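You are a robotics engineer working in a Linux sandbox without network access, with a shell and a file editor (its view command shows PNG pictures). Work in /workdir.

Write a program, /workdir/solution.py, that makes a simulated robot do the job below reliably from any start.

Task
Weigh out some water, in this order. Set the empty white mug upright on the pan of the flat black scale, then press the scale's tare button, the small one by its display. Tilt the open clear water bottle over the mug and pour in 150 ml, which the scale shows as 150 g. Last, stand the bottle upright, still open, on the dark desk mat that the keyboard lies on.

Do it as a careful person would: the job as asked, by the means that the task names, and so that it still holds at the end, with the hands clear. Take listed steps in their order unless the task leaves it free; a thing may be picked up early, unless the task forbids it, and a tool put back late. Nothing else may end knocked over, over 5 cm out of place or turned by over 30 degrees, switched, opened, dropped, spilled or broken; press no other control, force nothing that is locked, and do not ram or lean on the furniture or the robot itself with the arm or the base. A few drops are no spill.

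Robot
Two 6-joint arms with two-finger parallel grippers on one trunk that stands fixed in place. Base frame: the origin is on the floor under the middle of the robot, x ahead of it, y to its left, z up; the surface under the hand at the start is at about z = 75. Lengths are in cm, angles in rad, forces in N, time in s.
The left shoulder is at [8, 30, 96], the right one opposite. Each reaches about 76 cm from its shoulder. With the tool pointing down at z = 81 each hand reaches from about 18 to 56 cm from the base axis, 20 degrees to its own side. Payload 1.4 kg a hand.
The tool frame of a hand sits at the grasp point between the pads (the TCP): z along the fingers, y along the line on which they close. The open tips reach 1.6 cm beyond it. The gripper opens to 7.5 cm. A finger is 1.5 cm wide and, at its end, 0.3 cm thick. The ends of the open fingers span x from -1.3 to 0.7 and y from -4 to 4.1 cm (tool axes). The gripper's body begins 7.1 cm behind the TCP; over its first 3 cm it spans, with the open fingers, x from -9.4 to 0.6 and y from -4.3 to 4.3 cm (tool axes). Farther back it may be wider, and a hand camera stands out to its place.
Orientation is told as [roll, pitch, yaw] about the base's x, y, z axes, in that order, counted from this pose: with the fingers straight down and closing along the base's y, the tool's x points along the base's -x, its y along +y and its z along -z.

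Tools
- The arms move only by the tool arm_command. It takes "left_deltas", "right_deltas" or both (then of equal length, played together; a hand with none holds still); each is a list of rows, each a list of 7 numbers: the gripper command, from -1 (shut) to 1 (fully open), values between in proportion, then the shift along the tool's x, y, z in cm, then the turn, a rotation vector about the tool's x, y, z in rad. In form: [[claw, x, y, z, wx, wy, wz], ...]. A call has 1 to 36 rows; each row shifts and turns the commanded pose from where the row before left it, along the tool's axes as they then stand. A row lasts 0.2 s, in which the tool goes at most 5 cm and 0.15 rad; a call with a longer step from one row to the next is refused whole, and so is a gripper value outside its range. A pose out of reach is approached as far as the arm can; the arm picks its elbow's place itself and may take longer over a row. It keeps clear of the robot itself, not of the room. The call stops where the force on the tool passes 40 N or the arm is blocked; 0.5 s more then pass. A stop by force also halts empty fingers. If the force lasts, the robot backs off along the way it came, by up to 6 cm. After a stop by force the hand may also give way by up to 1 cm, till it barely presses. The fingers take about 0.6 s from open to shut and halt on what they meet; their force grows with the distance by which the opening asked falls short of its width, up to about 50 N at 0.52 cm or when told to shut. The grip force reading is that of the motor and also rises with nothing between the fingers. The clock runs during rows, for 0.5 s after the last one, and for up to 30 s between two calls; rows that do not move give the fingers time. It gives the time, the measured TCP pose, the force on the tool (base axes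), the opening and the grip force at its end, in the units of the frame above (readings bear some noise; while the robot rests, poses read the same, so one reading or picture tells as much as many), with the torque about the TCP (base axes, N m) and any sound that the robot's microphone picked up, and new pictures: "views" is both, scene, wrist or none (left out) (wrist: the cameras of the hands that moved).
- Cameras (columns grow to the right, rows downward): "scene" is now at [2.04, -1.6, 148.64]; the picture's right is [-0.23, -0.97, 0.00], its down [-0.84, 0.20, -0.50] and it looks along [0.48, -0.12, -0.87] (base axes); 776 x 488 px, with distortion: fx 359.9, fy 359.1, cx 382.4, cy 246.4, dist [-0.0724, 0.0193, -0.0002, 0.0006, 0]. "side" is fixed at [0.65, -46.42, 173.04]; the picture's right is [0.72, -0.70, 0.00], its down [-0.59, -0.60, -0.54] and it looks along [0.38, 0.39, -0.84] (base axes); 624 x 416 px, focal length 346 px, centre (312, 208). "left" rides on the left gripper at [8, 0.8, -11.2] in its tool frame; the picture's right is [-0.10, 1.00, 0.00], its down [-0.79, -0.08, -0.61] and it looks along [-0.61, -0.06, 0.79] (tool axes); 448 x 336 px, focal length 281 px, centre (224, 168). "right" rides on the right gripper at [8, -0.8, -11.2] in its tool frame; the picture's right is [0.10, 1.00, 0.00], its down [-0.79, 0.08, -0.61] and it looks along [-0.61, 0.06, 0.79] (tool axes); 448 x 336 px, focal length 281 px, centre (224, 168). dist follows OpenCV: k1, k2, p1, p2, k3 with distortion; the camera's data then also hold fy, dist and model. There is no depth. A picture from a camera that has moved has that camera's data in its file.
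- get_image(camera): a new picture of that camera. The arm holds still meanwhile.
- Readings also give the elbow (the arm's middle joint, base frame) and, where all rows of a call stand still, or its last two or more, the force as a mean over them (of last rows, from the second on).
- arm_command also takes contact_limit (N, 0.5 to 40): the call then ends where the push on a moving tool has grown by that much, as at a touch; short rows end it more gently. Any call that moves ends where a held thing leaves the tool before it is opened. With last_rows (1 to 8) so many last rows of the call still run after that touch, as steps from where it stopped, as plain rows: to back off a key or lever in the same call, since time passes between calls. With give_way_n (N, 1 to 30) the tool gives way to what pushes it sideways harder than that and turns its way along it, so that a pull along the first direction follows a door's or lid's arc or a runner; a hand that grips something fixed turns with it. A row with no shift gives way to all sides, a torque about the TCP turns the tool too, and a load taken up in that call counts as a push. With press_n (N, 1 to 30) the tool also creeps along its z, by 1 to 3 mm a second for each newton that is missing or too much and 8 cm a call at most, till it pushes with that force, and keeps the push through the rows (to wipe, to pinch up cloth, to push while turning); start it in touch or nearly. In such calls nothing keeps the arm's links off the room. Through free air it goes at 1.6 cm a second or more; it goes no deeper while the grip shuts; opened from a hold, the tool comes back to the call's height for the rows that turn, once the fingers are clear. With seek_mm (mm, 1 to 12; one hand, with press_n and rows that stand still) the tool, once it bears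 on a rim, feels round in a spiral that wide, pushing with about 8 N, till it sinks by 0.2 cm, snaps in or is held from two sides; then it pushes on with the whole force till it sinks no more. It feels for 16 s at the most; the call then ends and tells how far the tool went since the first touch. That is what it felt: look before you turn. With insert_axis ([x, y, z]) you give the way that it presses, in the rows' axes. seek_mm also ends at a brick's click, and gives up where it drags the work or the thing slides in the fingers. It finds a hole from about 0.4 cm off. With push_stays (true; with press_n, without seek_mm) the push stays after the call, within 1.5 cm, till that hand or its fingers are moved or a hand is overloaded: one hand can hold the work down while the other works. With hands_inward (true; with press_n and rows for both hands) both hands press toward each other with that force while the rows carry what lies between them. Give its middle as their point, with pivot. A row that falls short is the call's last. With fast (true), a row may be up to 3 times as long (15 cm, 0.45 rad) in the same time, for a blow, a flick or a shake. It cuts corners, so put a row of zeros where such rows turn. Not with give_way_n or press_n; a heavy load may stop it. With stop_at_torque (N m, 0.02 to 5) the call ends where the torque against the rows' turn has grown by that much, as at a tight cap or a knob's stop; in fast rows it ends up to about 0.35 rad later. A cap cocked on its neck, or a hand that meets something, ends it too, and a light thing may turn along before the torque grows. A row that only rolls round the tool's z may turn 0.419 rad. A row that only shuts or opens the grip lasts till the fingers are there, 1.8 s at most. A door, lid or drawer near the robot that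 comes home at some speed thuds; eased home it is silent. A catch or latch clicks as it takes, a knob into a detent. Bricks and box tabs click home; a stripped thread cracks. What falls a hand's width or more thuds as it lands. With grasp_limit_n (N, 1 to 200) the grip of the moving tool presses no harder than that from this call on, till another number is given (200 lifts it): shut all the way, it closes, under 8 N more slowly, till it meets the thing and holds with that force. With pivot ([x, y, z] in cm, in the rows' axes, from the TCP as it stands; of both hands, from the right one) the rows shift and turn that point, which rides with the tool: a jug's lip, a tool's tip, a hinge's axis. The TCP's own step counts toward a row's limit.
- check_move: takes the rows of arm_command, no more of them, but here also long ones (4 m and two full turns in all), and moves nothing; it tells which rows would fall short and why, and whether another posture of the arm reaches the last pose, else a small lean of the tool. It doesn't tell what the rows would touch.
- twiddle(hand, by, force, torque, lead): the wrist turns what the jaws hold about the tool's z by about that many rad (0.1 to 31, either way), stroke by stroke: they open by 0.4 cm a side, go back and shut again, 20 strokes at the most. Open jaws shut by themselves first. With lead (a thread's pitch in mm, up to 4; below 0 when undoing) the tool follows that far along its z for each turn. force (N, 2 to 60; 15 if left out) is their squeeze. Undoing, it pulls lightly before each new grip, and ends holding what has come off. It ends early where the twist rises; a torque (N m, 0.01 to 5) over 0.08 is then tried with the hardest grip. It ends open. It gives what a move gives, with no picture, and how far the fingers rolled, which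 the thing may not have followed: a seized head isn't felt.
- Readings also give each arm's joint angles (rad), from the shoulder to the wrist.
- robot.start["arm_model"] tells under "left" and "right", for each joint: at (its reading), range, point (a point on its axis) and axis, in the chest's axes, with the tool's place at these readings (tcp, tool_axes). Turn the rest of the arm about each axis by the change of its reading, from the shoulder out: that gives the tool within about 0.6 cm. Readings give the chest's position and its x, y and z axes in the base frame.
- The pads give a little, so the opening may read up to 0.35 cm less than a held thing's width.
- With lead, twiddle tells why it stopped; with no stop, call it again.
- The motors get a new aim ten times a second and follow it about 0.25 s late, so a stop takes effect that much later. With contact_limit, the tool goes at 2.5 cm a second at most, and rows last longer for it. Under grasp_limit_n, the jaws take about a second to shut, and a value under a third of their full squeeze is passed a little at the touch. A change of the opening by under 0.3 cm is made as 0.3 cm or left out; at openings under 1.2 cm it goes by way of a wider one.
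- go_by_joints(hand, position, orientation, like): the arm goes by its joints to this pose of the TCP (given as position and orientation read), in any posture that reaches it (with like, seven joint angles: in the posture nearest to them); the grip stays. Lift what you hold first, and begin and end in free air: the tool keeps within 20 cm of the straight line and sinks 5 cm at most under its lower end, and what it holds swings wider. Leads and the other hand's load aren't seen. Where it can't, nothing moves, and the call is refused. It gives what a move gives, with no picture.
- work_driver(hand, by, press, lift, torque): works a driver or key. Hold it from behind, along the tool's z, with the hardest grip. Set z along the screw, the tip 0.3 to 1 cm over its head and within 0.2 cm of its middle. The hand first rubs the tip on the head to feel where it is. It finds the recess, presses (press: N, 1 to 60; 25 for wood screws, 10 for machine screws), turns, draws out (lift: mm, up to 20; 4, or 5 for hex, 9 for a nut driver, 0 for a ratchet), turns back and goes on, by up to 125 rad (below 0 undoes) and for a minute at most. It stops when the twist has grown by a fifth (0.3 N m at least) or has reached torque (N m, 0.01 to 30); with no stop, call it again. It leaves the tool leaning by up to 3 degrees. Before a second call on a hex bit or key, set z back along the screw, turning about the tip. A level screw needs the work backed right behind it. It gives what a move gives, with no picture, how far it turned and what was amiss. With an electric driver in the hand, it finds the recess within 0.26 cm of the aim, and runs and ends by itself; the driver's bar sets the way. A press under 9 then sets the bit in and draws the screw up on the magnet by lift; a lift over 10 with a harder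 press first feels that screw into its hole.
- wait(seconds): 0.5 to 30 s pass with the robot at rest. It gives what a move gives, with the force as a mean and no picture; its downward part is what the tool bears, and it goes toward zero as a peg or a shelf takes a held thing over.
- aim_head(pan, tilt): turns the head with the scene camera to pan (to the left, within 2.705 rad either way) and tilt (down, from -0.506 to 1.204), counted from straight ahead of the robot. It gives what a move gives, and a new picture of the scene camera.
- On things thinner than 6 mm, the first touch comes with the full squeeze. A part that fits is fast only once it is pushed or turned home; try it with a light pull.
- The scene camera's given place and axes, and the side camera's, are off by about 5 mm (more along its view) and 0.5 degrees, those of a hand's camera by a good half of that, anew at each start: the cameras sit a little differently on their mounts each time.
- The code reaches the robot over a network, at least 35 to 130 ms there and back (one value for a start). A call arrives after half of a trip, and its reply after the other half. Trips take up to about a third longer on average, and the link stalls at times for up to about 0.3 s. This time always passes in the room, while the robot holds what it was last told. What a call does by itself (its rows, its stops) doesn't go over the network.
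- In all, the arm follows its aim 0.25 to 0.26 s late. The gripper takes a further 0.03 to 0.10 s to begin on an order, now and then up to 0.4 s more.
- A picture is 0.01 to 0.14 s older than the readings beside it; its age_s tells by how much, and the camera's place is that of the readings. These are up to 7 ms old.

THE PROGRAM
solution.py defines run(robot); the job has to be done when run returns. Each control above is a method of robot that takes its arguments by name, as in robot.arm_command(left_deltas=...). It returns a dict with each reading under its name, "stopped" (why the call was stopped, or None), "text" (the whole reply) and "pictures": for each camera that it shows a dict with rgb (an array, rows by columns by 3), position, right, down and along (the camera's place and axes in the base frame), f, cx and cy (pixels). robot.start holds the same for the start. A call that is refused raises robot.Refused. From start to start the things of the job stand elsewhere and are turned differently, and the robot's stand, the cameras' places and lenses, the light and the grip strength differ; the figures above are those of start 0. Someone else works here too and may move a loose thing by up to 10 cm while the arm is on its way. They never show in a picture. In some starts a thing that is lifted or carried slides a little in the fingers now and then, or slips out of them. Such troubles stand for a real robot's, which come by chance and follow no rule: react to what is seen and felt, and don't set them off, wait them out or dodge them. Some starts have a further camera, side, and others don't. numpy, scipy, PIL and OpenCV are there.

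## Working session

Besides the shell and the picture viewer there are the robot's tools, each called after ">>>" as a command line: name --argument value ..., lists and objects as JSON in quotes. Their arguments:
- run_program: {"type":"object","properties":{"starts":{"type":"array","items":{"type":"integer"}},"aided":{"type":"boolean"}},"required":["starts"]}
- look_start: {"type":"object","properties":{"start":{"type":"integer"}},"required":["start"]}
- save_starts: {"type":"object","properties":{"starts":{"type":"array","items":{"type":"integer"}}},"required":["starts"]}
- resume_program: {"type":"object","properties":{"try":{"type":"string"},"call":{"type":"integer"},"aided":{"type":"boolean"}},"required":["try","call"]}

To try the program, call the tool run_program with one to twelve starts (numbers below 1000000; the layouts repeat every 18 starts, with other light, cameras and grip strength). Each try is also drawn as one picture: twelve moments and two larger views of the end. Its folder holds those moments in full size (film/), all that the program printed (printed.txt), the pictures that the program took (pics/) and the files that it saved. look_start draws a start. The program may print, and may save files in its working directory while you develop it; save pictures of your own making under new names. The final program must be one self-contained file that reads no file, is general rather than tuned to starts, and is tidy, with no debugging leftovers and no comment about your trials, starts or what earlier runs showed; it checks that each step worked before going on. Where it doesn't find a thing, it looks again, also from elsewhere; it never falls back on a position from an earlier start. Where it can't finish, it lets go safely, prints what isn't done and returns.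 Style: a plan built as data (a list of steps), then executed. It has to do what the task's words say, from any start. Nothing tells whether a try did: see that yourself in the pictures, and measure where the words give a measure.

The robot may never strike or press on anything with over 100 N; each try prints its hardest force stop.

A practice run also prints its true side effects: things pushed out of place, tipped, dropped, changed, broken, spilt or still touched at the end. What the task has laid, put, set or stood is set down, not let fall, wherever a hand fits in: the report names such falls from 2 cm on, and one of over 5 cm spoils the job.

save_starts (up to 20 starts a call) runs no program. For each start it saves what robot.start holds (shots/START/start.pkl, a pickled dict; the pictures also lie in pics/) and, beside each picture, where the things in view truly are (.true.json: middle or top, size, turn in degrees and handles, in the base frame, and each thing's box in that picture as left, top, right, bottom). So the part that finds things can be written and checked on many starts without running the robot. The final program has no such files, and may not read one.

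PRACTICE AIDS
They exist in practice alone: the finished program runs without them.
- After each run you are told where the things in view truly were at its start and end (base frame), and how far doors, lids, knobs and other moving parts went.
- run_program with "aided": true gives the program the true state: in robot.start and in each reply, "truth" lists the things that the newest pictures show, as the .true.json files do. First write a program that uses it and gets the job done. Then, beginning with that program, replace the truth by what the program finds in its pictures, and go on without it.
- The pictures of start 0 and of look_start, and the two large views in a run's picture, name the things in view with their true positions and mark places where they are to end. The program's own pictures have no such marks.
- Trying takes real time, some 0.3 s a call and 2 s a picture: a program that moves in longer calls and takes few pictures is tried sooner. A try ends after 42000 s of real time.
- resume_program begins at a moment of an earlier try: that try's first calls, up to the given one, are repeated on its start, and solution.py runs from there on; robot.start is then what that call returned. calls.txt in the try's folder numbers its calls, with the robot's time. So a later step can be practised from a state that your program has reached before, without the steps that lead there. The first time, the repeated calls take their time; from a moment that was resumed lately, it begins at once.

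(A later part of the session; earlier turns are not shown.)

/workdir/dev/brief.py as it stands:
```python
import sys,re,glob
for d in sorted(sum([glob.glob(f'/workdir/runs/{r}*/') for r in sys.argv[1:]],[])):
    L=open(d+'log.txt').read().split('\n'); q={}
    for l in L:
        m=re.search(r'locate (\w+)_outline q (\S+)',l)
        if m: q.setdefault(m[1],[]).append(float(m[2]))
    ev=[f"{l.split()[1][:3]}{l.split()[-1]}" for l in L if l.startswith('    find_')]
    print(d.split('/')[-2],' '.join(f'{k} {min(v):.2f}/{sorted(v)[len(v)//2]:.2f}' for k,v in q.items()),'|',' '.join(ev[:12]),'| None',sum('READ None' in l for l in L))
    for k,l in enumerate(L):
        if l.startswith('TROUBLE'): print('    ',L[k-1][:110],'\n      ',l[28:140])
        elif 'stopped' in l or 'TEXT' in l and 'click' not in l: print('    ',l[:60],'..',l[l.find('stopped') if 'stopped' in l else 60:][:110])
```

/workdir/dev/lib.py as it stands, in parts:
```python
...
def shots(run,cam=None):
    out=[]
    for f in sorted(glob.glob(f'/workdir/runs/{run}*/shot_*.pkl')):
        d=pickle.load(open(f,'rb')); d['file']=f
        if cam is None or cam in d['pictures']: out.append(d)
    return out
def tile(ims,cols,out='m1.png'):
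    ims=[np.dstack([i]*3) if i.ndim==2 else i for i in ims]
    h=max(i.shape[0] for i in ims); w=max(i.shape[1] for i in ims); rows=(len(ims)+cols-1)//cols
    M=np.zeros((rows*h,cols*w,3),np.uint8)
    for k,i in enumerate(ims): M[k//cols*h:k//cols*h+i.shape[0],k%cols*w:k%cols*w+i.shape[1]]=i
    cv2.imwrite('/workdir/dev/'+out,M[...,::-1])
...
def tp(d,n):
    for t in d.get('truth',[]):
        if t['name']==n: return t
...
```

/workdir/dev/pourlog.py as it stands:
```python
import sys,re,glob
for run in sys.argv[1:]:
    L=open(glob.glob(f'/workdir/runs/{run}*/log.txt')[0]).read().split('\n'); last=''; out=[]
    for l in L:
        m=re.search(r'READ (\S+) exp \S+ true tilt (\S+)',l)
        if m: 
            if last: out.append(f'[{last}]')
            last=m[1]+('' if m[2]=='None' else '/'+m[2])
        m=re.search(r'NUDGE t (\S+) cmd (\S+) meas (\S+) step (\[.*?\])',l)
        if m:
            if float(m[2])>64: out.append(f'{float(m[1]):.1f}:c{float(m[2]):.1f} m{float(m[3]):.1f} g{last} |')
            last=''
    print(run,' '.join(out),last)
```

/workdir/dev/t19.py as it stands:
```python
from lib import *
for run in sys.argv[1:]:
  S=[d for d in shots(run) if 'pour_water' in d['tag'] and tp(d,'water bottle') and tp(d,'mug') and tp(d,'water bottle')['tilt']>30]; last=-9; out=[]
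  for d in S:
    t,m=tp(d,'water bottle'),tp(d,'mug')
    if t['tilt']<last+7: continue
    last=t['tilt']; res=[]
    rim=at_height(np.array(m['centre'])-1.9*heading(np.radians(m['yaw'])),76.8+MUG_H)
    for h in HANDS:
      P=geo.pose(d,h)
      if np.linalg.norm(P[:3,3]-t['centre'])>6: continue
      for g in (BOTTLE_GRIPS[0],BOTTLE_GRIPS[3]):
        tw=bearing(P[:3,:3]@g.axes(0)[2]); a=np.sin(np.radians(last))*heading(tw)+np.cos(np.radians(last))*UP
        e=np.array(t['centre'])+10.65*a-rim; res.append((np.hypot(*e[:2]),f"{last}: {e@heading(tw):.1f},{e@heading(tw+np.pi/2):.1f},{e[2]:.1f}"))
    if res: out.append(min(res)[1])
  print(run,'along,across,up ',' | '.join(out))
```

```bash
cd /workdir/dev; python brief.py 019 | cut -c1-260; tail -12 ../runs/019_start64/log.txt | cut -c1-220; python t19.py 019_start64 019_start82 019_start1000 019_start100 2>&1 | cut -c1-250 | tail -20; sed -n 1,212p src/c_motion.py
```

```text
019_start100 mug 0.60/0.82 panel 0.56/0.85 bottle 0.60/0.81 ring 0.67/0.80 | dis1.98 mat1.21 key0.55 mat1.23 bot1.46 mug1.17 dis1.31 bot1.97 bot1.37 | None 1
019_start1000 mug 0.61/0.81 panel 0.57/0.93 bottle 0.60/0.80 ring 0.65/0.75 | dis1.0 mat0.51 key0.63 bot0.35 mug0.79 dis1.0 mat0.54 key0.99 mat0.53 bot0.82 mug0.79 dis0.55 | None 1
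019_start64 mug 0.44/0.79 panel 0.57/0.92 bottle 0.62/0.78 ring 0.73/0.81 | dis2.0 mat1.44 key0.72 mat1.43 bot1.0 mug1.22 dis0.8 bot1.57 bot1.0 | None 1
        TEXT ['left hand out of reach, approached as far as the a .. rm can: row 9 (row 9: joint 4 at its end (1 is at the shoulder); short by 0.9 cm and 0.0 rad)']
        TEXT ['left hand out of reach, approached as far as the a .. rm can: row 2 (row 2: joint 4 at its end (1 is at the shoulder); short by 0.9 cm and 0.017 rad)']
        TEXT ['left hand out of reach, approached as far as the a .. rm can: row 1 (row 1: joint 4 at its end (1 is at the shoulder); short by 0.5 cm and 0.017 rad)']
        TEXT ['left hand out of reach, approached as far as the a .. rm can: row 3 (row 3: joint 4, 5 at its end (1 is at the shoulder); short by 0.5 cm and 0.017 rad)']
        TEXT ['left hand out of reach, approached as far as the a .. rm can: row 8 (row 8: joint 4 at its end (1 is at the shoulder); short by 0.9 cm and 0.052 rad)']
        TEXT ['left hand out of reach, approached as far as the arm can: row 8 (row 8: joint 4 at its end (1 is at  
       the left hand did not get where it should
019_start82 mug 0.21/0.78 panel 0.64/0.85 bottle 0.63/0.66 ring 0.61/0.70 | dis1.71 mat0.87 key0.77 bot0.99 mug1.62 dis1.81 mat1.06 key0.81 mat1.06 bot1.23 mug1.62 dis1.71 | None 1
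     #13    locate mug_outline q 0.21 at [56.31  9.77 76.57] d [1.76 1.87 1.57] rot [4.5 2.  0. ] 
       the hand's camera does not see the mug where it should be
#170 t208.2 park/rise l n20 [ 29.55  70.44 104.6 ] F [ 3.  -1.7 -2.5] w 7.5 0.0 
#171 t209.1 park/rise/settle l n3 [ 29.55  70.45 104.65] F [ 1.7 -1.3 -2.6] w 7.5 0.0 
   TEXT ['left hand out of reach, approached as far as the arm can: row 1 (row 1: joint 4 at its end (1 is at the shoulder); short by 0.5 cm and 0.017 rad)']
#172 t210.3 park/rise/settle l n3 [ 29.87  70.12 106.31] F [ 4.  -2.4 -0.8] w 7.5 0.1 
   TEXT ['left hand out of reach, approached as far as the arm can: row 3 (row 3: joint 4, 5 at its end (1 is at the shoulder); short by 0.5 cm and 0.017 rad)']
#173 t212.6 park/rise r n8 [ 31.06  22.63 102.06] F [-0.9 -5.  -4.6] w 7.5 0.1 
#174 t214.8 park/raise_to/travel l n17 [ 31.71  58.26 112.82] F [0.4 5.  2.6] w 7.5 0.1 
   TEXT ['left hand out of reach, approached as far as the arm can: row 8 (row 8: joint 4 at its end (1 is at the shoulder); short by 0.9 cm and 0.052 rad)']
TROUBLE <run_path>.Trouble: the left hand did not get where it should
#175 t215.6 park/rise r n1 [ 31.04  22.72 103.78] F [ -1.2 -10.   -5.1] w 7.5 0.1 
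#176 t218.7 park/raise_to/travel l n12 [ 20.27  47.6  117.19] F [-0.4  3.1  4.5] w 7.5 0.1 
#177 t226.3 park/raise_to/travel r n35 [ 19.67 -48.4  117.17] F [ 2.7 -0.5  3.3] w 7.5 0.1 
019_start64 along,across,up  68: -1.8,-2.1,8.0 | 75: 0.0,-1.0,5.7 | 82: -0.6,-0.7,4.6
019_start82 along,across,up  65: -2.2,-0.6,8.3 | 72: -1.4,1.8,6.4 | 79: -1.4,1.8,4.8 | 86: -1.1,1.9,4.4
019_start1000 along,across,up  68: -0.3,0.3,7.9 | 75: -1.4,-0.3,6.6 | 82: -1.4,-0.7,4.9
019_start100 along,across,up  68: -1.9,-2.5,6.9 | 75: -1.5,-0.8,6.8 | 82: -0.9,-0.8,4.9

# ---------------------------------------------------------------- paths

MIN_SLACK = 0.06
FREE_Z = DESK_Z + BOTTLE_H + 0.7            # nothing within reach stands higher


def joint_line(a, b, step=0.05):
    return np.linspace(a, b, 2 + int(np.abs(b - a).max() / step))


def find_path(start, goal, passable, box, tries=600):
    """Corners of a way between two points of a search space, by two trees that grow together."""
    if passable(start, goal):
        return [start, goal]
    rng = np.random.default_rng(0)
    trees = [[(start, None)], [(goal, None)]]

    def grow(tree, point, reach):
        near = min(range(len(tree)), key=lambda i: np.linalg.norm(tree[i][0] - point))
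        origin = tree[near][0]
        point = origin + (point - origin) * min(1, reach / (np.linalg.norm(point - origin) + 1e-9))
        if not passable(origin, point):
            return False
        tree.append((point, near))
        return True

    def branch(tree):
        points, index = [], len(tree) - 1
        while index is not None:
            point, index = tree[index]
            points.append(point)
        return points

    for k in range(tries):
        one, other = trees[k % 2], trees[1 - k % 2]
        if grow(one, rng.uniform(*box), rng.uniform(0.2, 1.0)) and grow(other, one[-1][0], np.inf):
            corners = branch(trees[0])[::-1] + branch(trees[1])[1:]
            for _ in range(30):
                fine = np.concatenate([np.linspace(a, b, 4)[:-1] for a, b in zip(corners, corners[1:])] + [[goal]])
                i, j = np.sort(rng.choice(len(fine), 2, replace=False))
                if i // 3 < (j - 1) // 3 and passable(fine[i], fine[j]):
                    corners = corners[:(i + 2) // 3] + [fine[i], fine[j]] + corners[j // 3 + 1:]
            return corners
    return None


def plan_way(space, start, goal, to_joints, box, margin):
    """Joint angles along a free way.  Near its ends it may be as tight as the ends are."""
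    ends = to_joints(np.array([start, goal]))
    tight, stiff = space.clearance(ends) - 0.3, space.arm.slack(ends) - 0.02
    if not np.isfinite(ends).all():
        return None

    def passable(a, b):
        points = joint_line(a, b)
        away = np.linalg.norm(points[:, None] - np.array([start, goal]), axis=-1)
        q = to_joints(points)
        return bool((space.arm.slack(q) >= np.minimum(MIN_SLACK, (stiff + 0.3 * away).min(1))).all()
                    and (space.clearance(q) >= np.minimum(margin, (tight + 4 * away).min(1))).all())

    corners = find_path(start, goal, passable, box)
    if corners is None:
        return None
    return to_joints(np.concatenate([joint_line(a, b) for a, b in zip(corners, corners[1:])]))


def plan_carry(space, here, goal):
    """Poses, as low as may be, that take a load to `goal` untipped: the hand only shifts and turns about the vertical."""
    spin = wrap(bearing(goal[:3, 1]) - bearing(here[:3, 1]))
    start, end = np.append(here[:3, 3] / 20, 0), np.append(goal[:3, 3] / 20, spin)

    def joints(points):
        poses = np.tile(np.eye(4), (len(points), 1, 1))
        poses[:, :3, :3], poses[:, :3, 3] = turn(points[:, 3:] * UP) @ here[:3, :3], points[:, :3] * 20
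        return space.arm.joints(poses)

    for rise in (0.0, 0.25, 0.7):
        low, high = np.minimum(start, end) - (0.7, 0.7, 0, 0.7), np.maximum(start, end) + (0.7, 0.7, rise, 0.7)
        way = plan_way(space, start, end, joints, (low, high), 1.5)
        if way is not None:
            return [*space.arm.poses(way[:-1]), goal]
    return None


# ---------------------------------------------------------------- the robot

class Hand:
    """One arm with its gripper and camera."""

    def __init__(self, rig, name):
        self.rig, self.name = rig, name
        self.arm = Kinematics(rig.reading["arm_model"][name], np.array(rig.reading["chest position"]))
        self.opening = 7.5          # the opening last asked for
        self.camera = np.linalg.inv(self.pose) @ View(name, rig.reading["pictures"][name]).pose
        self.load = None            # balls of what it holds, in the tool frame

    def read(self, what):
        return np.array(self.rig.reading[f"{self.name}_{what}"])

    @property
    def pose(self):
        axes = Rotation.from_euler("xyz", self.read("orientation")).as_matrix() @ np.diag([-1.0, 1, -1])
        return frame(axes, self.read("position"))

    @property
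    def q(self):
        return self.arm.joints(self.pose)[0]

    @property
    def width(self):
        return float(self.read("gripper_width"))

    def shape(self, opening=None):
        balls = hand_balls(self.width if opening is None else opening)
        return balls if self.load is None else np.vstack([balls, self.load])

    @property
    def other(self):
        return next(hand for hand in self.rig.hands.values() if hand is not self)

    def balls(self, shape=None):
        centres, radii = self.arm.balls(self.q, self.shape() if shape is None else shape)
        return centres[0], radii

    def space(self, columns=(), shape=None, floor=DESK_Z):
        centres, radii = self.other.balls()
        return Space(self.arm, self.shape() if shape is None else shape, list(columns), (centres[None], radii), floor)

    def send(self, steps, **options):
        """Play (shift, rotation vector) steps; tells whether they ran to their end."""
        claw = float(np.clip(self.opening / 3.75 - 1, -1, 1))
        rows = [[claw, *map(float, shift), *map(float, rot)] for shift, rot in steps]
        for k in range(0, len(rows), 36):
            if self.rig.call("arm_command", **{f"{self.name}_deltas": rows[k:k + 36]}, **options)["stopped"]:
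                return False
        return True

    def grip(self, opening, **options):
        self.opening = opening
        self.send([(np.zeros(3), np.zeros(3))] * 2, **options)

    def follow(self, poses, speed=1.0, **options):
        """Go through these poses, easing in and out; speed 1 is 15 cm or 0.6 rad a second."""
        poses = [self.pose, *poses]
        steps = [difference(a, b) for a, b in zip(poses, poses[1:])]
        cost = [max(np.linalg.norm(s) / 3.0, np.linalg.norm(r) / 0.12, 1e-6) / speed for s, r in steps]
        marks = np.concatenate([[0], np.cumsum(cost)])
        n = int(np.ceil(marks[-1] + min(2.0, marks[-1])))
        pace = np.minimum(np.minimum(np.arange(1, n + 1), np.arange(n, 0, -1)), 3)
        aims = [poses[0]]
        for mark in np.cumsum(pace) / pace.sum() * marks[-1]:
            k = min(np.searchsorted(marks, mark) - 1, len(steps) - 1)
            part = (mark - marks[k]) / cost[k]
            aims.append(poses[k] @ frame(turn(steps[k][1] * part), steps[k][0] * part))
        return self.send([difference(a, b) for a, b in zip(aims, aims[1:])], **options)

    def settle(self, goal, within=0.25):
        """Make up for the sag and friction of the joints."""
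        for _ in range(3):
            shift, rot = difference(self.pose, goal)
            if np.linalg.norm(shift) < within and np.linalg.norm(rot) < within / 10:
                return
            if np.linalg.norm(shift) > 4 or not self.follow([goal], 0.5):
                raise Trouble(f"the {self.name} hand did not get where it should")

    def move(self, poses, speed=1.0, within=0.6):
        if not self.follow(poses, speed):
            raise Trouble(f"the {self.name} hand was stopped: {self.rig.reading['stopped']}")
        self.settle(poses[-1], within)

    def line(self, goal, speed=0.6, within=0.25):
        self.move(between(self.pose, goal), speed, within)

    def travel(self, goal, space, within=0.6):
        """Take the empty hand to a pose round whatever stands in the way."""
        start, end = self.q, self.arm.joints(goal)[0]
        low = np.maximum(np.minimum(start, end) - 0.8, self.arm.low)
        high = np.minimum(np.maximum(start, end) + 0.8, self.arm.high)
        for margin in (4.0, 2.5, 1.5):
            way = plan_way(space, start, end, lambda q: q, (low, high), margin)
            if way is not None:
                return self.move(list(self.arm.poses(way)), 1.0, within)
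        raise Trouble(f"the {self.name} hand finds no free way")

    def lower(self, rest):
        """Bring the load down, to about `rest`, till the hand no longer sinks when it is asked to."""
        aim = shifted(rest, -0.3 * UP)
        for _ in range(5):
            before = self.pose[2, 3]
            if not self.follow(between(self.pose, aim), 0.25, contact_limit=22) or before - self.pose[2, 3] < 0.4:
                return
            aim = frame(rest[:3, :3], at_height(rest[:3, 3], self.pose[2, 3] - 1.1))

    def rise(self):
        """Draw the hand straight up over all that stands, leaning it outward only as far as the wrist needs."""
        here = self.pose
        centres, radii = self.balls()
        top = here[2, 3] + FREE_Z + 1.5 - (centres[:, 2] - radii)[LINK_BALLS:].min()
        out = unit(at_height(here[:3, 3] - self.arm.base, 0))
        poses = []
        for z in np.arange(here[2, 3] + 1, top + 0.5):
            leans = [frame(turn(np.cross(out, UP) * a) @ here[:3, :3], at_height(here[:3, 3], z) + 6 * a * out)
                     for a in np.arange(0, 1.5, 0.02)]
            poses.append(leans[int(np.argmax(np.minimum(self.arm.slack(self.arm.joints(leans)), 0.1)))])
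        if poses:
            self.move(poses, 0.7, 1.0)


class Rig:
    """The robot with its latest readings."""
```

```bash
cd /workdir/dev; grep -n "TEXT.*reach" -B1 ../runs/019_start64/log.txt | cut -c1-170 | head -20; cat src/b_kin.py | sed -n 1,75p; cat t19.py
```

```text
207-#167 t202.3 stand_bottle/release/line l n10 [26.26 63.14 85.34] F [ 0.4 -4.7  2. ] w 7.5 0.0 
208:   TEXT ['left hand out of reach, approached as far as the arm can: row 9 (row 9: joint 4 at its end (1 is at the shoulder); short by 0.9 cm and 0.0 rad)']
209-#168 t203.3 stand_bottle/release/line/settle l n2 [25.74 63.31 85.17] F [ 0.6 -4.2  2.2] w 7.5 0.1 
210:   TEXT ['left hand out of reach, approached as far as the arm can: row 2 (row 2: joint 4 at its end (1 is at the shoulder); short by 0.9 cm and 0.017 rad)']
--
213-#171 t209.1 park/rise/settle l n3 [ 29.55  70.45 104.65] F [ 1.7 -1.3 -2.6] w 7.5 0.0 
214:   TEXT ['left hand out of reach, approached as far as the arm can: row 1 (row 1: joint 4 at its end (1 is at the shoulder); short by 0.5 cm and 0.017 rad)']
215-#172 t210.3 park/rise/settle l n3 [ 29.87  70.12 106.31] F [ 4.  -2.4 -0.8] w 7.5 0.1 
216:   TEXT ['left hand out of reach, approached as far as the arm can: row 3 (row 3: joint 4, 5 at its end (1 is at the shoulder); short by 0.5 cm and 0.017 rad)']
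--
218-#174 t214.8 park/raise_to/travel l n17 [ 31.71  58.26 112.82] F [0.4 5.  2.6] w 7.5 0.1 
219:   TEXT ['left hand out of reach, approached as far as the arm can: row 8 (row 8: joint 4 at its end (1 is at the shoulder); short by 0.9 cm and 0.052 rad)']

# ---------------------------------------------------------------- arm model

def hand_balls(opening):
    """Balls (x, y, z, radius) in the tool frame that cover a hand; the last four are its camera."""
    balls = [(-4.4, 0, z, 3.1) for z in (-17, -14, -11)]
    balls += [(x, y, -8.3, 1.6) for x in (-8.2, -5.8, -3.3, -0.8) for y in (-3, 0, 3)]
    for z, back, r, n in ((1.1, -0.5, 0.5, 1), (-0.1, -2.0, 0.6, 2), (-1.5, -3.2, 0.7, 3),
                          (-3.0, -4.5, 0.85, 3), (-4.6, -6.8, 1.0, 4), (-6.2, -8.9, 1.15, 5)):
        balls += [(x, side * (opening / 2 + r), z, r) for x in np.linspace(back, 0.5 - r, n) for side in (-1, 1)]
    balls += [(-0.6, y, -7.3, 1.25) for y in (-3, -1.5, 0, 1.5, 3)]
    balls += [(x, 0, -12.2, 1.2) for x in (0.5, 3, 5.5)] + [(8.7, 0, -11.9, 2.1)]
    return np.array(balls, float)


class Kinematics:
    """One arm: swivel, shoulder, elbow, wrist pitch, wrist yaw and roll, measured on arm_model."""

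    def __init__(self, model, chest):
        used = [0, 1, 3, 4, 5, 6]
        point = np.array(model["point"])[used] + chest
        axis, at = np.array(model["axis"])[used], np.array(model["at"])[used]
        out = np.cross(axis[1], UP)
        upper, fore = point[2] - point[1], point[3] - point[2]
        along = np.cross(axis[1], axis[4])
        wrist = point[3] + ((point[4] - point[3]) @ along) * along
        self.base = at_height(point[0], point[1][2])
        self.offset = (point[1] - point[0]) @ out
        self.upper, self.fore = np.linalg.norm(upper), np.linalg.norm(fore)
        self.crook = np.arctan2(fore @ out, fore[2]) - at[1] - at[2]
        self.neck = np.linalg.norm(wrist - point[3])
        self.tcp = np.array(model["tool_axes"]) @ (np.array(model["tcp"]) + chest - wrist)
        limits = np.array(model["range"])[used]
        limits[4] -= limits[4].mean()
        limits[0] = -2.3, 2.3
        self.low, self.high = limits.T

    @staticmethod
    def ray(swivel, angle):
        return np.stack([np.sin(angle) * np.cos(swivel), np.sin(angle) * np.sin(swivel), np.cos(angle)], -1)

    def chain(self, q):
        """For rows of joint angles: the points and axes along the arm, and the tool's poses."""
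        swivel, a, b, c, yaw, roll = np.atleast_2d(q).T
        shoulder = self.base + self.offset * self.ray(swivel, np.pi / 2 + 0 * a)
        elbow = shoulder + self.upper * self.ray(swivel, a)
        corner = elbow + 6 * self.ray(swivel, a + b - np.pi / 2)
        pitch = elbow + self.fore * self.ray(swivel, a + b + self.crook)
        along, across = self.ray(swivel, a + b + c), self.ray(swivel, a + b + c + np.pi / 2)
        wrist = pitch + self.neck * along
        z = np.cos(yaw)[:, None] * along + np.sin(yaw)[:, None] * np.cross(along, across)
        x = np.cos(roll)[:, None] * across + np.sin(roll)[:, None] * np.cross(z, across)
        poses = np.tile(np.eye(4), (len(a), 1, 1))
        poses[:, :3, :3] = np.stack([x, np.cross(z, x), z], -1)
        poses[:, :3, 3] = wrist + poses[:, :3, :3] @ self.tcp
        return shoulder, elbow, corner, pitch, wrist, across, poses

    def poses(self, q):
        return self.chain(q)[-1]

    def joints(self, poses):
        """Joint angles for each pose, elbow up; NaN where the arm is too short."""
        poses = np.asarray(poses).reshape(-1, 4, 4)
        x, z = poses[:, :3, 0], poses[:, :3, 2]
        wrist = poses[:, :3, 3] - poses[:, :3, :3] @ self.tcp - self.base
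        swivel = np.arctan2(wrist[:, 1], wrist[:, 0])
        out = self.ray(swivel, np.pi / 2 + 0 * swivel)
        total = np.arctan2((z * out).sum(1), z[:, 2]) % (2 * np.pi)
        along, across = self.ray(swivel, total), self.ray(swivel, total + np.pi / 2)
        yaw = np.arcsin(np.clip((z * np.cross(along, across)).sum(1), -1, 1))
        roll = np.arctan2((x * np.cross(z, across)).sum(1), (x * across).sum(1))
        pitch = wrist - self.neck * along - self.offset * out
        r, h = (pitch * out).sum(1), pitch[:, 2]
        with np.errstate(invalid="ignore"):
            bend = np.arccos((r * r + h * h - self.upper ** 2 - self.fore ** 2) / (2 * self.upper * self.fore))
from lib import *
for run in sys.argv[1:]:
  S=[d for d in shots(run) if 'pour_water' in d['tag'] and tp(d,'water bottle') and tp(d,'mug') and tp(d,'water bottle')['tilt']>30]; last=-9; out=[]
  for d in S:
    t,m=tp(d,'water bottle'),tp(d,'mug')
    if t['tilt']<last+7: continue
    last=t['tilt']; res=[]
    rim=at_height(np.array(m['centre'])-1.9*heading(np.radians(m['yaw'])),76.8+MUG_H)
    for h in HANDS:
      P=geo.pose(d,h)
      if np.linalg.norm(P[:3,3]-t['centre'])>6: continue
      for g in (BOTTLE_GRIPS[0],BOTTLE_GRIPS[3]):
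        tw=bearing(P[:3,:3]@g.axes(0)[2]); a=np.sin(np.radians(last))*heading(tw)+np.cos(np.radians(last))*UP
        e=np.array(t['centre'])+10.65*a-rim; res.append((np.hypot(*e[:2]),f"{last}: {e@heading(tw):.1f},{e@heading(tw+np.pi/2):.1f},{e[2]:.1f}"))
    if res: out.append(min(res)[1])
  print(run,'along,across,up ',' | '.join(out))
```

```bash
cd /workdir/dev; grep -n "ring_outline\|SLIDE bottle\|NUDGE\|locate mug" ../runs/019_start82/log.txt | sed -n 8,50p | cut -c1-190
```

```text
98:#84    SLIDE bottle q 0.69 [ 0.06 -0.05 -0.01] [ 0.  -0.9  0.1] seat [-0.62  0.02  0.79]
102:#88    SLIDE bottle q 0.76 [ 0.15 -0.04 -0.06] [ 0.1  1.3 -0. ] seat [-0.5   0.03  0.77]
104:#89    locate mug_outline q 0.74 at [41.13 31.16 77.06] d [ 1.84 -2.09  0.26] rot [1.1 2.4 0.1]
108:#92    SLIDE bottle q 0.66 [ 0.15 -0.07 -0.09] [ 0.3 -1.3 -0.3] seat [-0.53 -0.    0.7 ]
109:#93    locate ring_outline q 0.95 at [35.19 49.11 84.44] d [-1.27 -0.62 -0.11] rot [-0.2  0.3  0.3]
112:#95    locate mug_outline q 0.61 at [41.   31.21 76.7 ] d [ 1.71 -2.04 -0.1 ] rot [ 0.8  2.3 -0.2]
114:#96    SLIDE bottle q 0.65 [ 0.18 -0.14  0.  ] [ 0.4 -5.3 -0.3] seat [-0.55 -0.07  0.75]
115:#97    locate ring_outline q 0.84 at [35.27 49.27 83.6 ] d [-0.24 -0.26  0.12] rot [ 0.5  0.2 -0.2]
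120:#103    locate ring_outline q 0.74 at [36.27 50.47 84.74] d [-0.19  0.32  0.29] rot [ 1.   0.6 -0.1]
121:      NUDGE t 186.6 cmd 61.8 meas 66.41 step [2.] miss [ 0.04 -0.32 -0.11] off [-1.25  0.3  -1.61]
123:#105    SLIDE bottle q 0.65 [ 0.17 -0.14  0.02] [ 0.3 -5.6 -0.3] seat [-0.57 -0.07  0.76]
125:#106    locate ring_outline q 0.69 at [36.58 50.77 85.  ] d [-0.15  0.03  0.39] rot [ 1.2  0.6 -0.1]
126:      NUDGE t 187.7 cmd 63.2 meas 67.97 step [2.] miss [-0.23 -0.46 -0.26] off [-1.29  0.38 -1.63]
128:#108    SLIDE bottle q 0.65 [ 0.17 -0.13  0.02] [ 0.4 -5.4 -0.4] seat [-0.57 -0.06  0.76]
130:#109    locate ring_outline q 0.69 at [36.43 50.96 85.02] d [-0.13  0.03  0.5 ] rot [ 1.2  0.8 -0.3]
131:      NUDGE t 188.9 cmd 65.59 meas 70.25 step [2.] miss [-0.19 -0.28 -0.22] off [-1.32  0.43 -1.61]
133:#111    SLIDE bottle q 0.64 [ 0.17 -0.13  0.01] [ 0.4 -5.5 -0.4] seat [-0.57 -0.06  0.76]
135:#112    locate ring_outline q 0.62 at [36.15 51.03 84.67] d [-0.23 -0.02  0.41] rot [ 0.8  0.5 -0. ]
136:      NUDGE t 190.1 cmd 67.14 meas 71.94 step [2.] miss [-0.04 -0.21  0.04] off [-1.38  0.5  -1.59]
138:#114    SLIDE bottle q 0.64 [ 0.17 -0.13  0.03] [ 0.4 -4.9 -0.5] seat [-0.56 -0.06  0.78]
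140:#115    locate ring_outline q 0.64 at [36.04 51.09 84.95] d [-0.41 -0.37  0.4 ] rot [ 0.6  0.1 -0.1]
141:      NUDGE t 191.3 cmd 69.75 meas 74.13 step [2.] miss [-0.31 -0.34 -0.24] off [-1.44  0.57 -1.55]
143:#117    SLIDE bottle q 0.62 [ 0.16 -0.13  0.02] [ 0.4 -5.4 -0.5] seat [-0.57 -0.06  0.77]
145:#118    locate ring_outline q 0.71 at [35.66 51.03 84.88] d [-0.55 -0.54  0.44] rot [ 0.3  0.5 -0.2]
146:      NUDGE t 192.5 cmd 71.02 meas 75.74 step [2.] miss [ 0.03 -0.22 -0.09] off [-1.48  0.61 -1.53]
148:#120    SLIDE bottle q 0.63 [ 0.16 -0.12  0.03] [ 0.4 -5.1 -0.5] seat [-0.57 -0.05  0.77]
150:#121    locate ring_outline q 0.70 at [35.91 51.55 85.53] d [-0.24 -0.25  0.49] rot [ 0.8  0.2 -0. ]
151:      NUDGE t 193.8 cmd 73.59 meas 78.12 step [2.] miss [-0.01 -0.21 -0.06] off [-1.52  0.67 -1.46]
153:#123    SLIDE bottle q 0.62 [ 0.17 -0.1   0.02] [ 0.5 -4.9 -0.7] seat [-0.55 -0.03  0.77]
155:#124    locate ring_outline q 0.66 at [35.61 51.77 85.72] d [-0.31 -0.29  0.14] rot [ 0.2 -0.4 -0. ]
156:      NUDGE t 195.0 cmd 75.61 meas 80.05 step [0.31] miss [ 0.02 -0.33 -0.02] off [-1.6   0.72 -1.43]
158:#126    SLIDE bottle q 0.64 [ 0.19 -0.07  0.01] [ 0.6 -4.2 -0.9] seat [-0.53  0.    0.77]
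160:#127    locate ring_outline q 0.66 at [35.33 51.48 86.14] d [-0.59 -0.58  0.3 ] rot [ 0.1  0.1 -0.1]
161:      NUDGE t 196.2 cmd 76.43 meas 80.51 step [0.9] miss [-0.12 -0.27 -0.05] off [-1.68  0.77 -1.42]
163:#129    SLIDE bottle q 0.67 [ 0.2  -0.05  0.01] [ 0.6 -4.1 -1. ] seat [-0.52  0.02  0.77]
165:#130    locate ring_outline q 0.61 at [35.54 51.83 86.28] d [-0.24 -0.4   0.18] rot [ 0.6 -0.5  0. ]
166:      NUDGE t 197.4 cmd 77.15 meas 81.12 step [1.14] miss [-0.13 -0.42 -0.11] off [-1.75  0.81 -1.4 ]
168:#132    SLIDE bottle q 0.65 [ 0.19 -0.05  0.02] [ 0.7 -3.9 -1.1] seat [-0.53  0.02  0.79]
170:#133    locate ring_outline q 0.71 at [35.34 51.62 86.6 ] d [-0.41 -0.53  0.06] rot [-0.2 -0.4  0.2]
171:      NUDGE t 198.6 cmd 78.54 meas 82.48 step [0.49] miss [-0.14 -0.21 -0.17] off [-1.79  0.83 -1.39]
173:#135    SLIDE bottle q 0.64 [ 0.17 -0.07  0.04] [ 0.8 -4.3 -1.1] seat [-0.55  0.01  0.8 ]
175:#136    locate ring_outline q 0.68 at [35.63 51.95 86.68] d [-0.1  -0.21  0.05] rot [ 0.2 -0.2 -0. ]
176:      NUDGE t 199.8 cmd 78.79 meas 83.05 step [0.56] miss [-0.09 -0.17 -0.18] off [-1.81  0.84 -1.39]
```

```bash
cd /workdir/dev; cat > t38.py <<'EOF'
from lib import *
ims=[]
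for run in sys.argv[1:]:
    S=[d for d in shots(run) if 'pour_water/run' in d['tag'] and 'regard' not in d['tag']]
    d=S[int(len(S)*.7)]; cam=os.path.basename(d['file'])[9:-4]
    ims.append((255*(d['pictures'][cam]['rgb']/255.)**.75).astype(np.uint8))
    t=tp(d,'water bottle'); m=tp(d,'mug'); print(run,t,m,sep='\n ')
tile(ims,2)
EOF
python t38.py 019_start82 019_start64 019_start100 019_start1000 | cut -c1-330 | head -4; ls ../runs/019_start82/film
```

```text
00_0s.png
01_20s.png
02_39s.png
03_62s.png
04_79s.png
05_94s.png
06_109s.png
07_142s.png
08_164s.png
09_197s.png
10_220s.png
11_255s.pngTraceback (most recent call last):
  File "/workdir/dev/t38.py", line 5, in <module>
    d=S[int(len(S)*.7)]; cam=os.path.basename(d['file'])[9:-4]
      ~^^^^^^^^^^^^^^^^
IndexError: list index out of range
```

View /workdir/dev/m1.png

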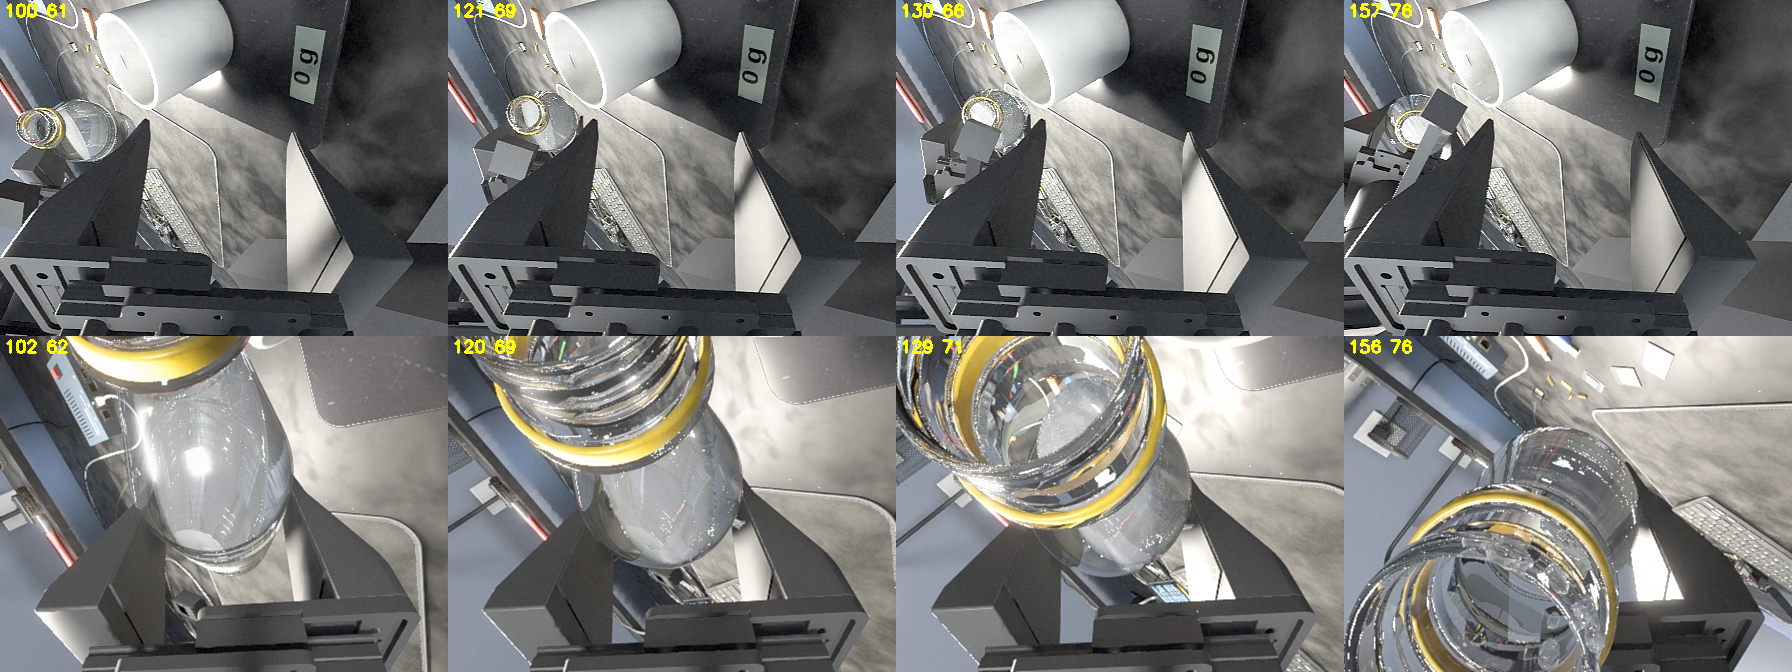

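```bash
cd /workdir/dev; cat > t38.py <<'EOF'
from lib import *
ims=[]
for run in sys.argv[1:]:
    S=[d for d in shots(run) if 'pour_water' in d['tag'] and not any(k in d['tag'] for k in('regard','steady','aim','post'))]
    d=S[int(len(S)*.75)]; cam=os.path.basename(d['file'])[9:-4]
    ims.append((255*(d['pictures'][cam]['rgb']/255.)**.75).astype(np.uint8))
    t=tp(d,'water bottle'); m=tp(d,'mug'); print(run,t,m,sep='\n ')
tile(ims,2)
EOF
python t38.py 019_start82 019_start64 019_start100 019_start1000 | cut -c1-330 | head -3
```

```text
019_start82
 {'name': 'water bottle', 'centre': [38.6, 43.9, 90.0], 'size': [6.4, 6.4, 21.3], 'yaw': 63.0, 'tilt': 85, 'foot_top_z': [85.7, 94.2]}
 {'name': 'mug', 'centre': [42.0, 33.9, 81.5], 'size': [11.6, 7.8, 9.5], 'yaw': 63.0, 'tilt': 0, 'foot_top_z': [76.8, 86.3], 'handles': [[44.5, 38.7, 82.3]]}
```

View /workdir/dev/m1.png

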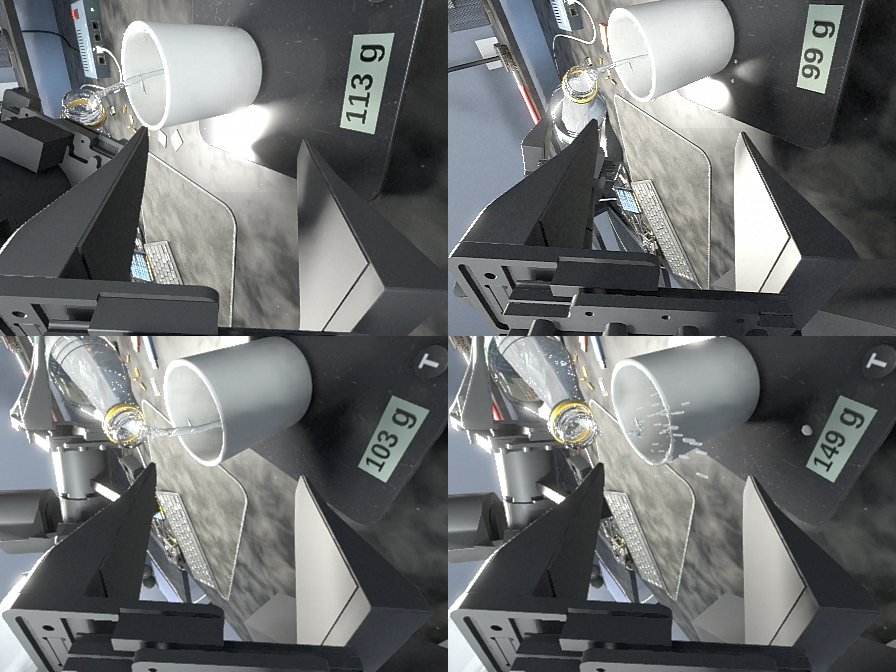

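```bash
cd /workdir/dev; cat > t39.py <<'EOF'
from lib import *
run=sys.argv[1]; ims=[]
S=[d for d in shots(run) if 'pour_water' in d['tag'] and not any(k in d['tag'] for k in('regard','aim','post'))]
for d in S[-int(sys.argv[2]):][:12]:
    cam=os.path.basename(d['file'])[9:-4]; im=np.ascontiguousarray((255*(d['pictures'][cam]['rgb']/255.)**.75).astype(np.uint8)[:200,60:])
    t=tp(d,'water bottle'); cv2.putText(im,f"{os.path.basename(d['file'])[5:8]} {t and t['tilt']}",(2,14),0,.5,(255,255,0),2); ims.append(im)
tile(ims,4)
EOF
python t39.py 019_start1000 13; python pourlog.py 019_start1000 | tail -22 | cut -c1-160
```

```text
019_start1000 [None/0] [300/0] [0/0] [0/0] [0/0] [0/0] [0/9] [0/68] [0/69] [0/69] 158.1:c64.9 m66.2 g0/72 | 159.1:c67.0 m68.4 g0/74 | 160.1:c68.0 m69.8 g0/75 | 
```

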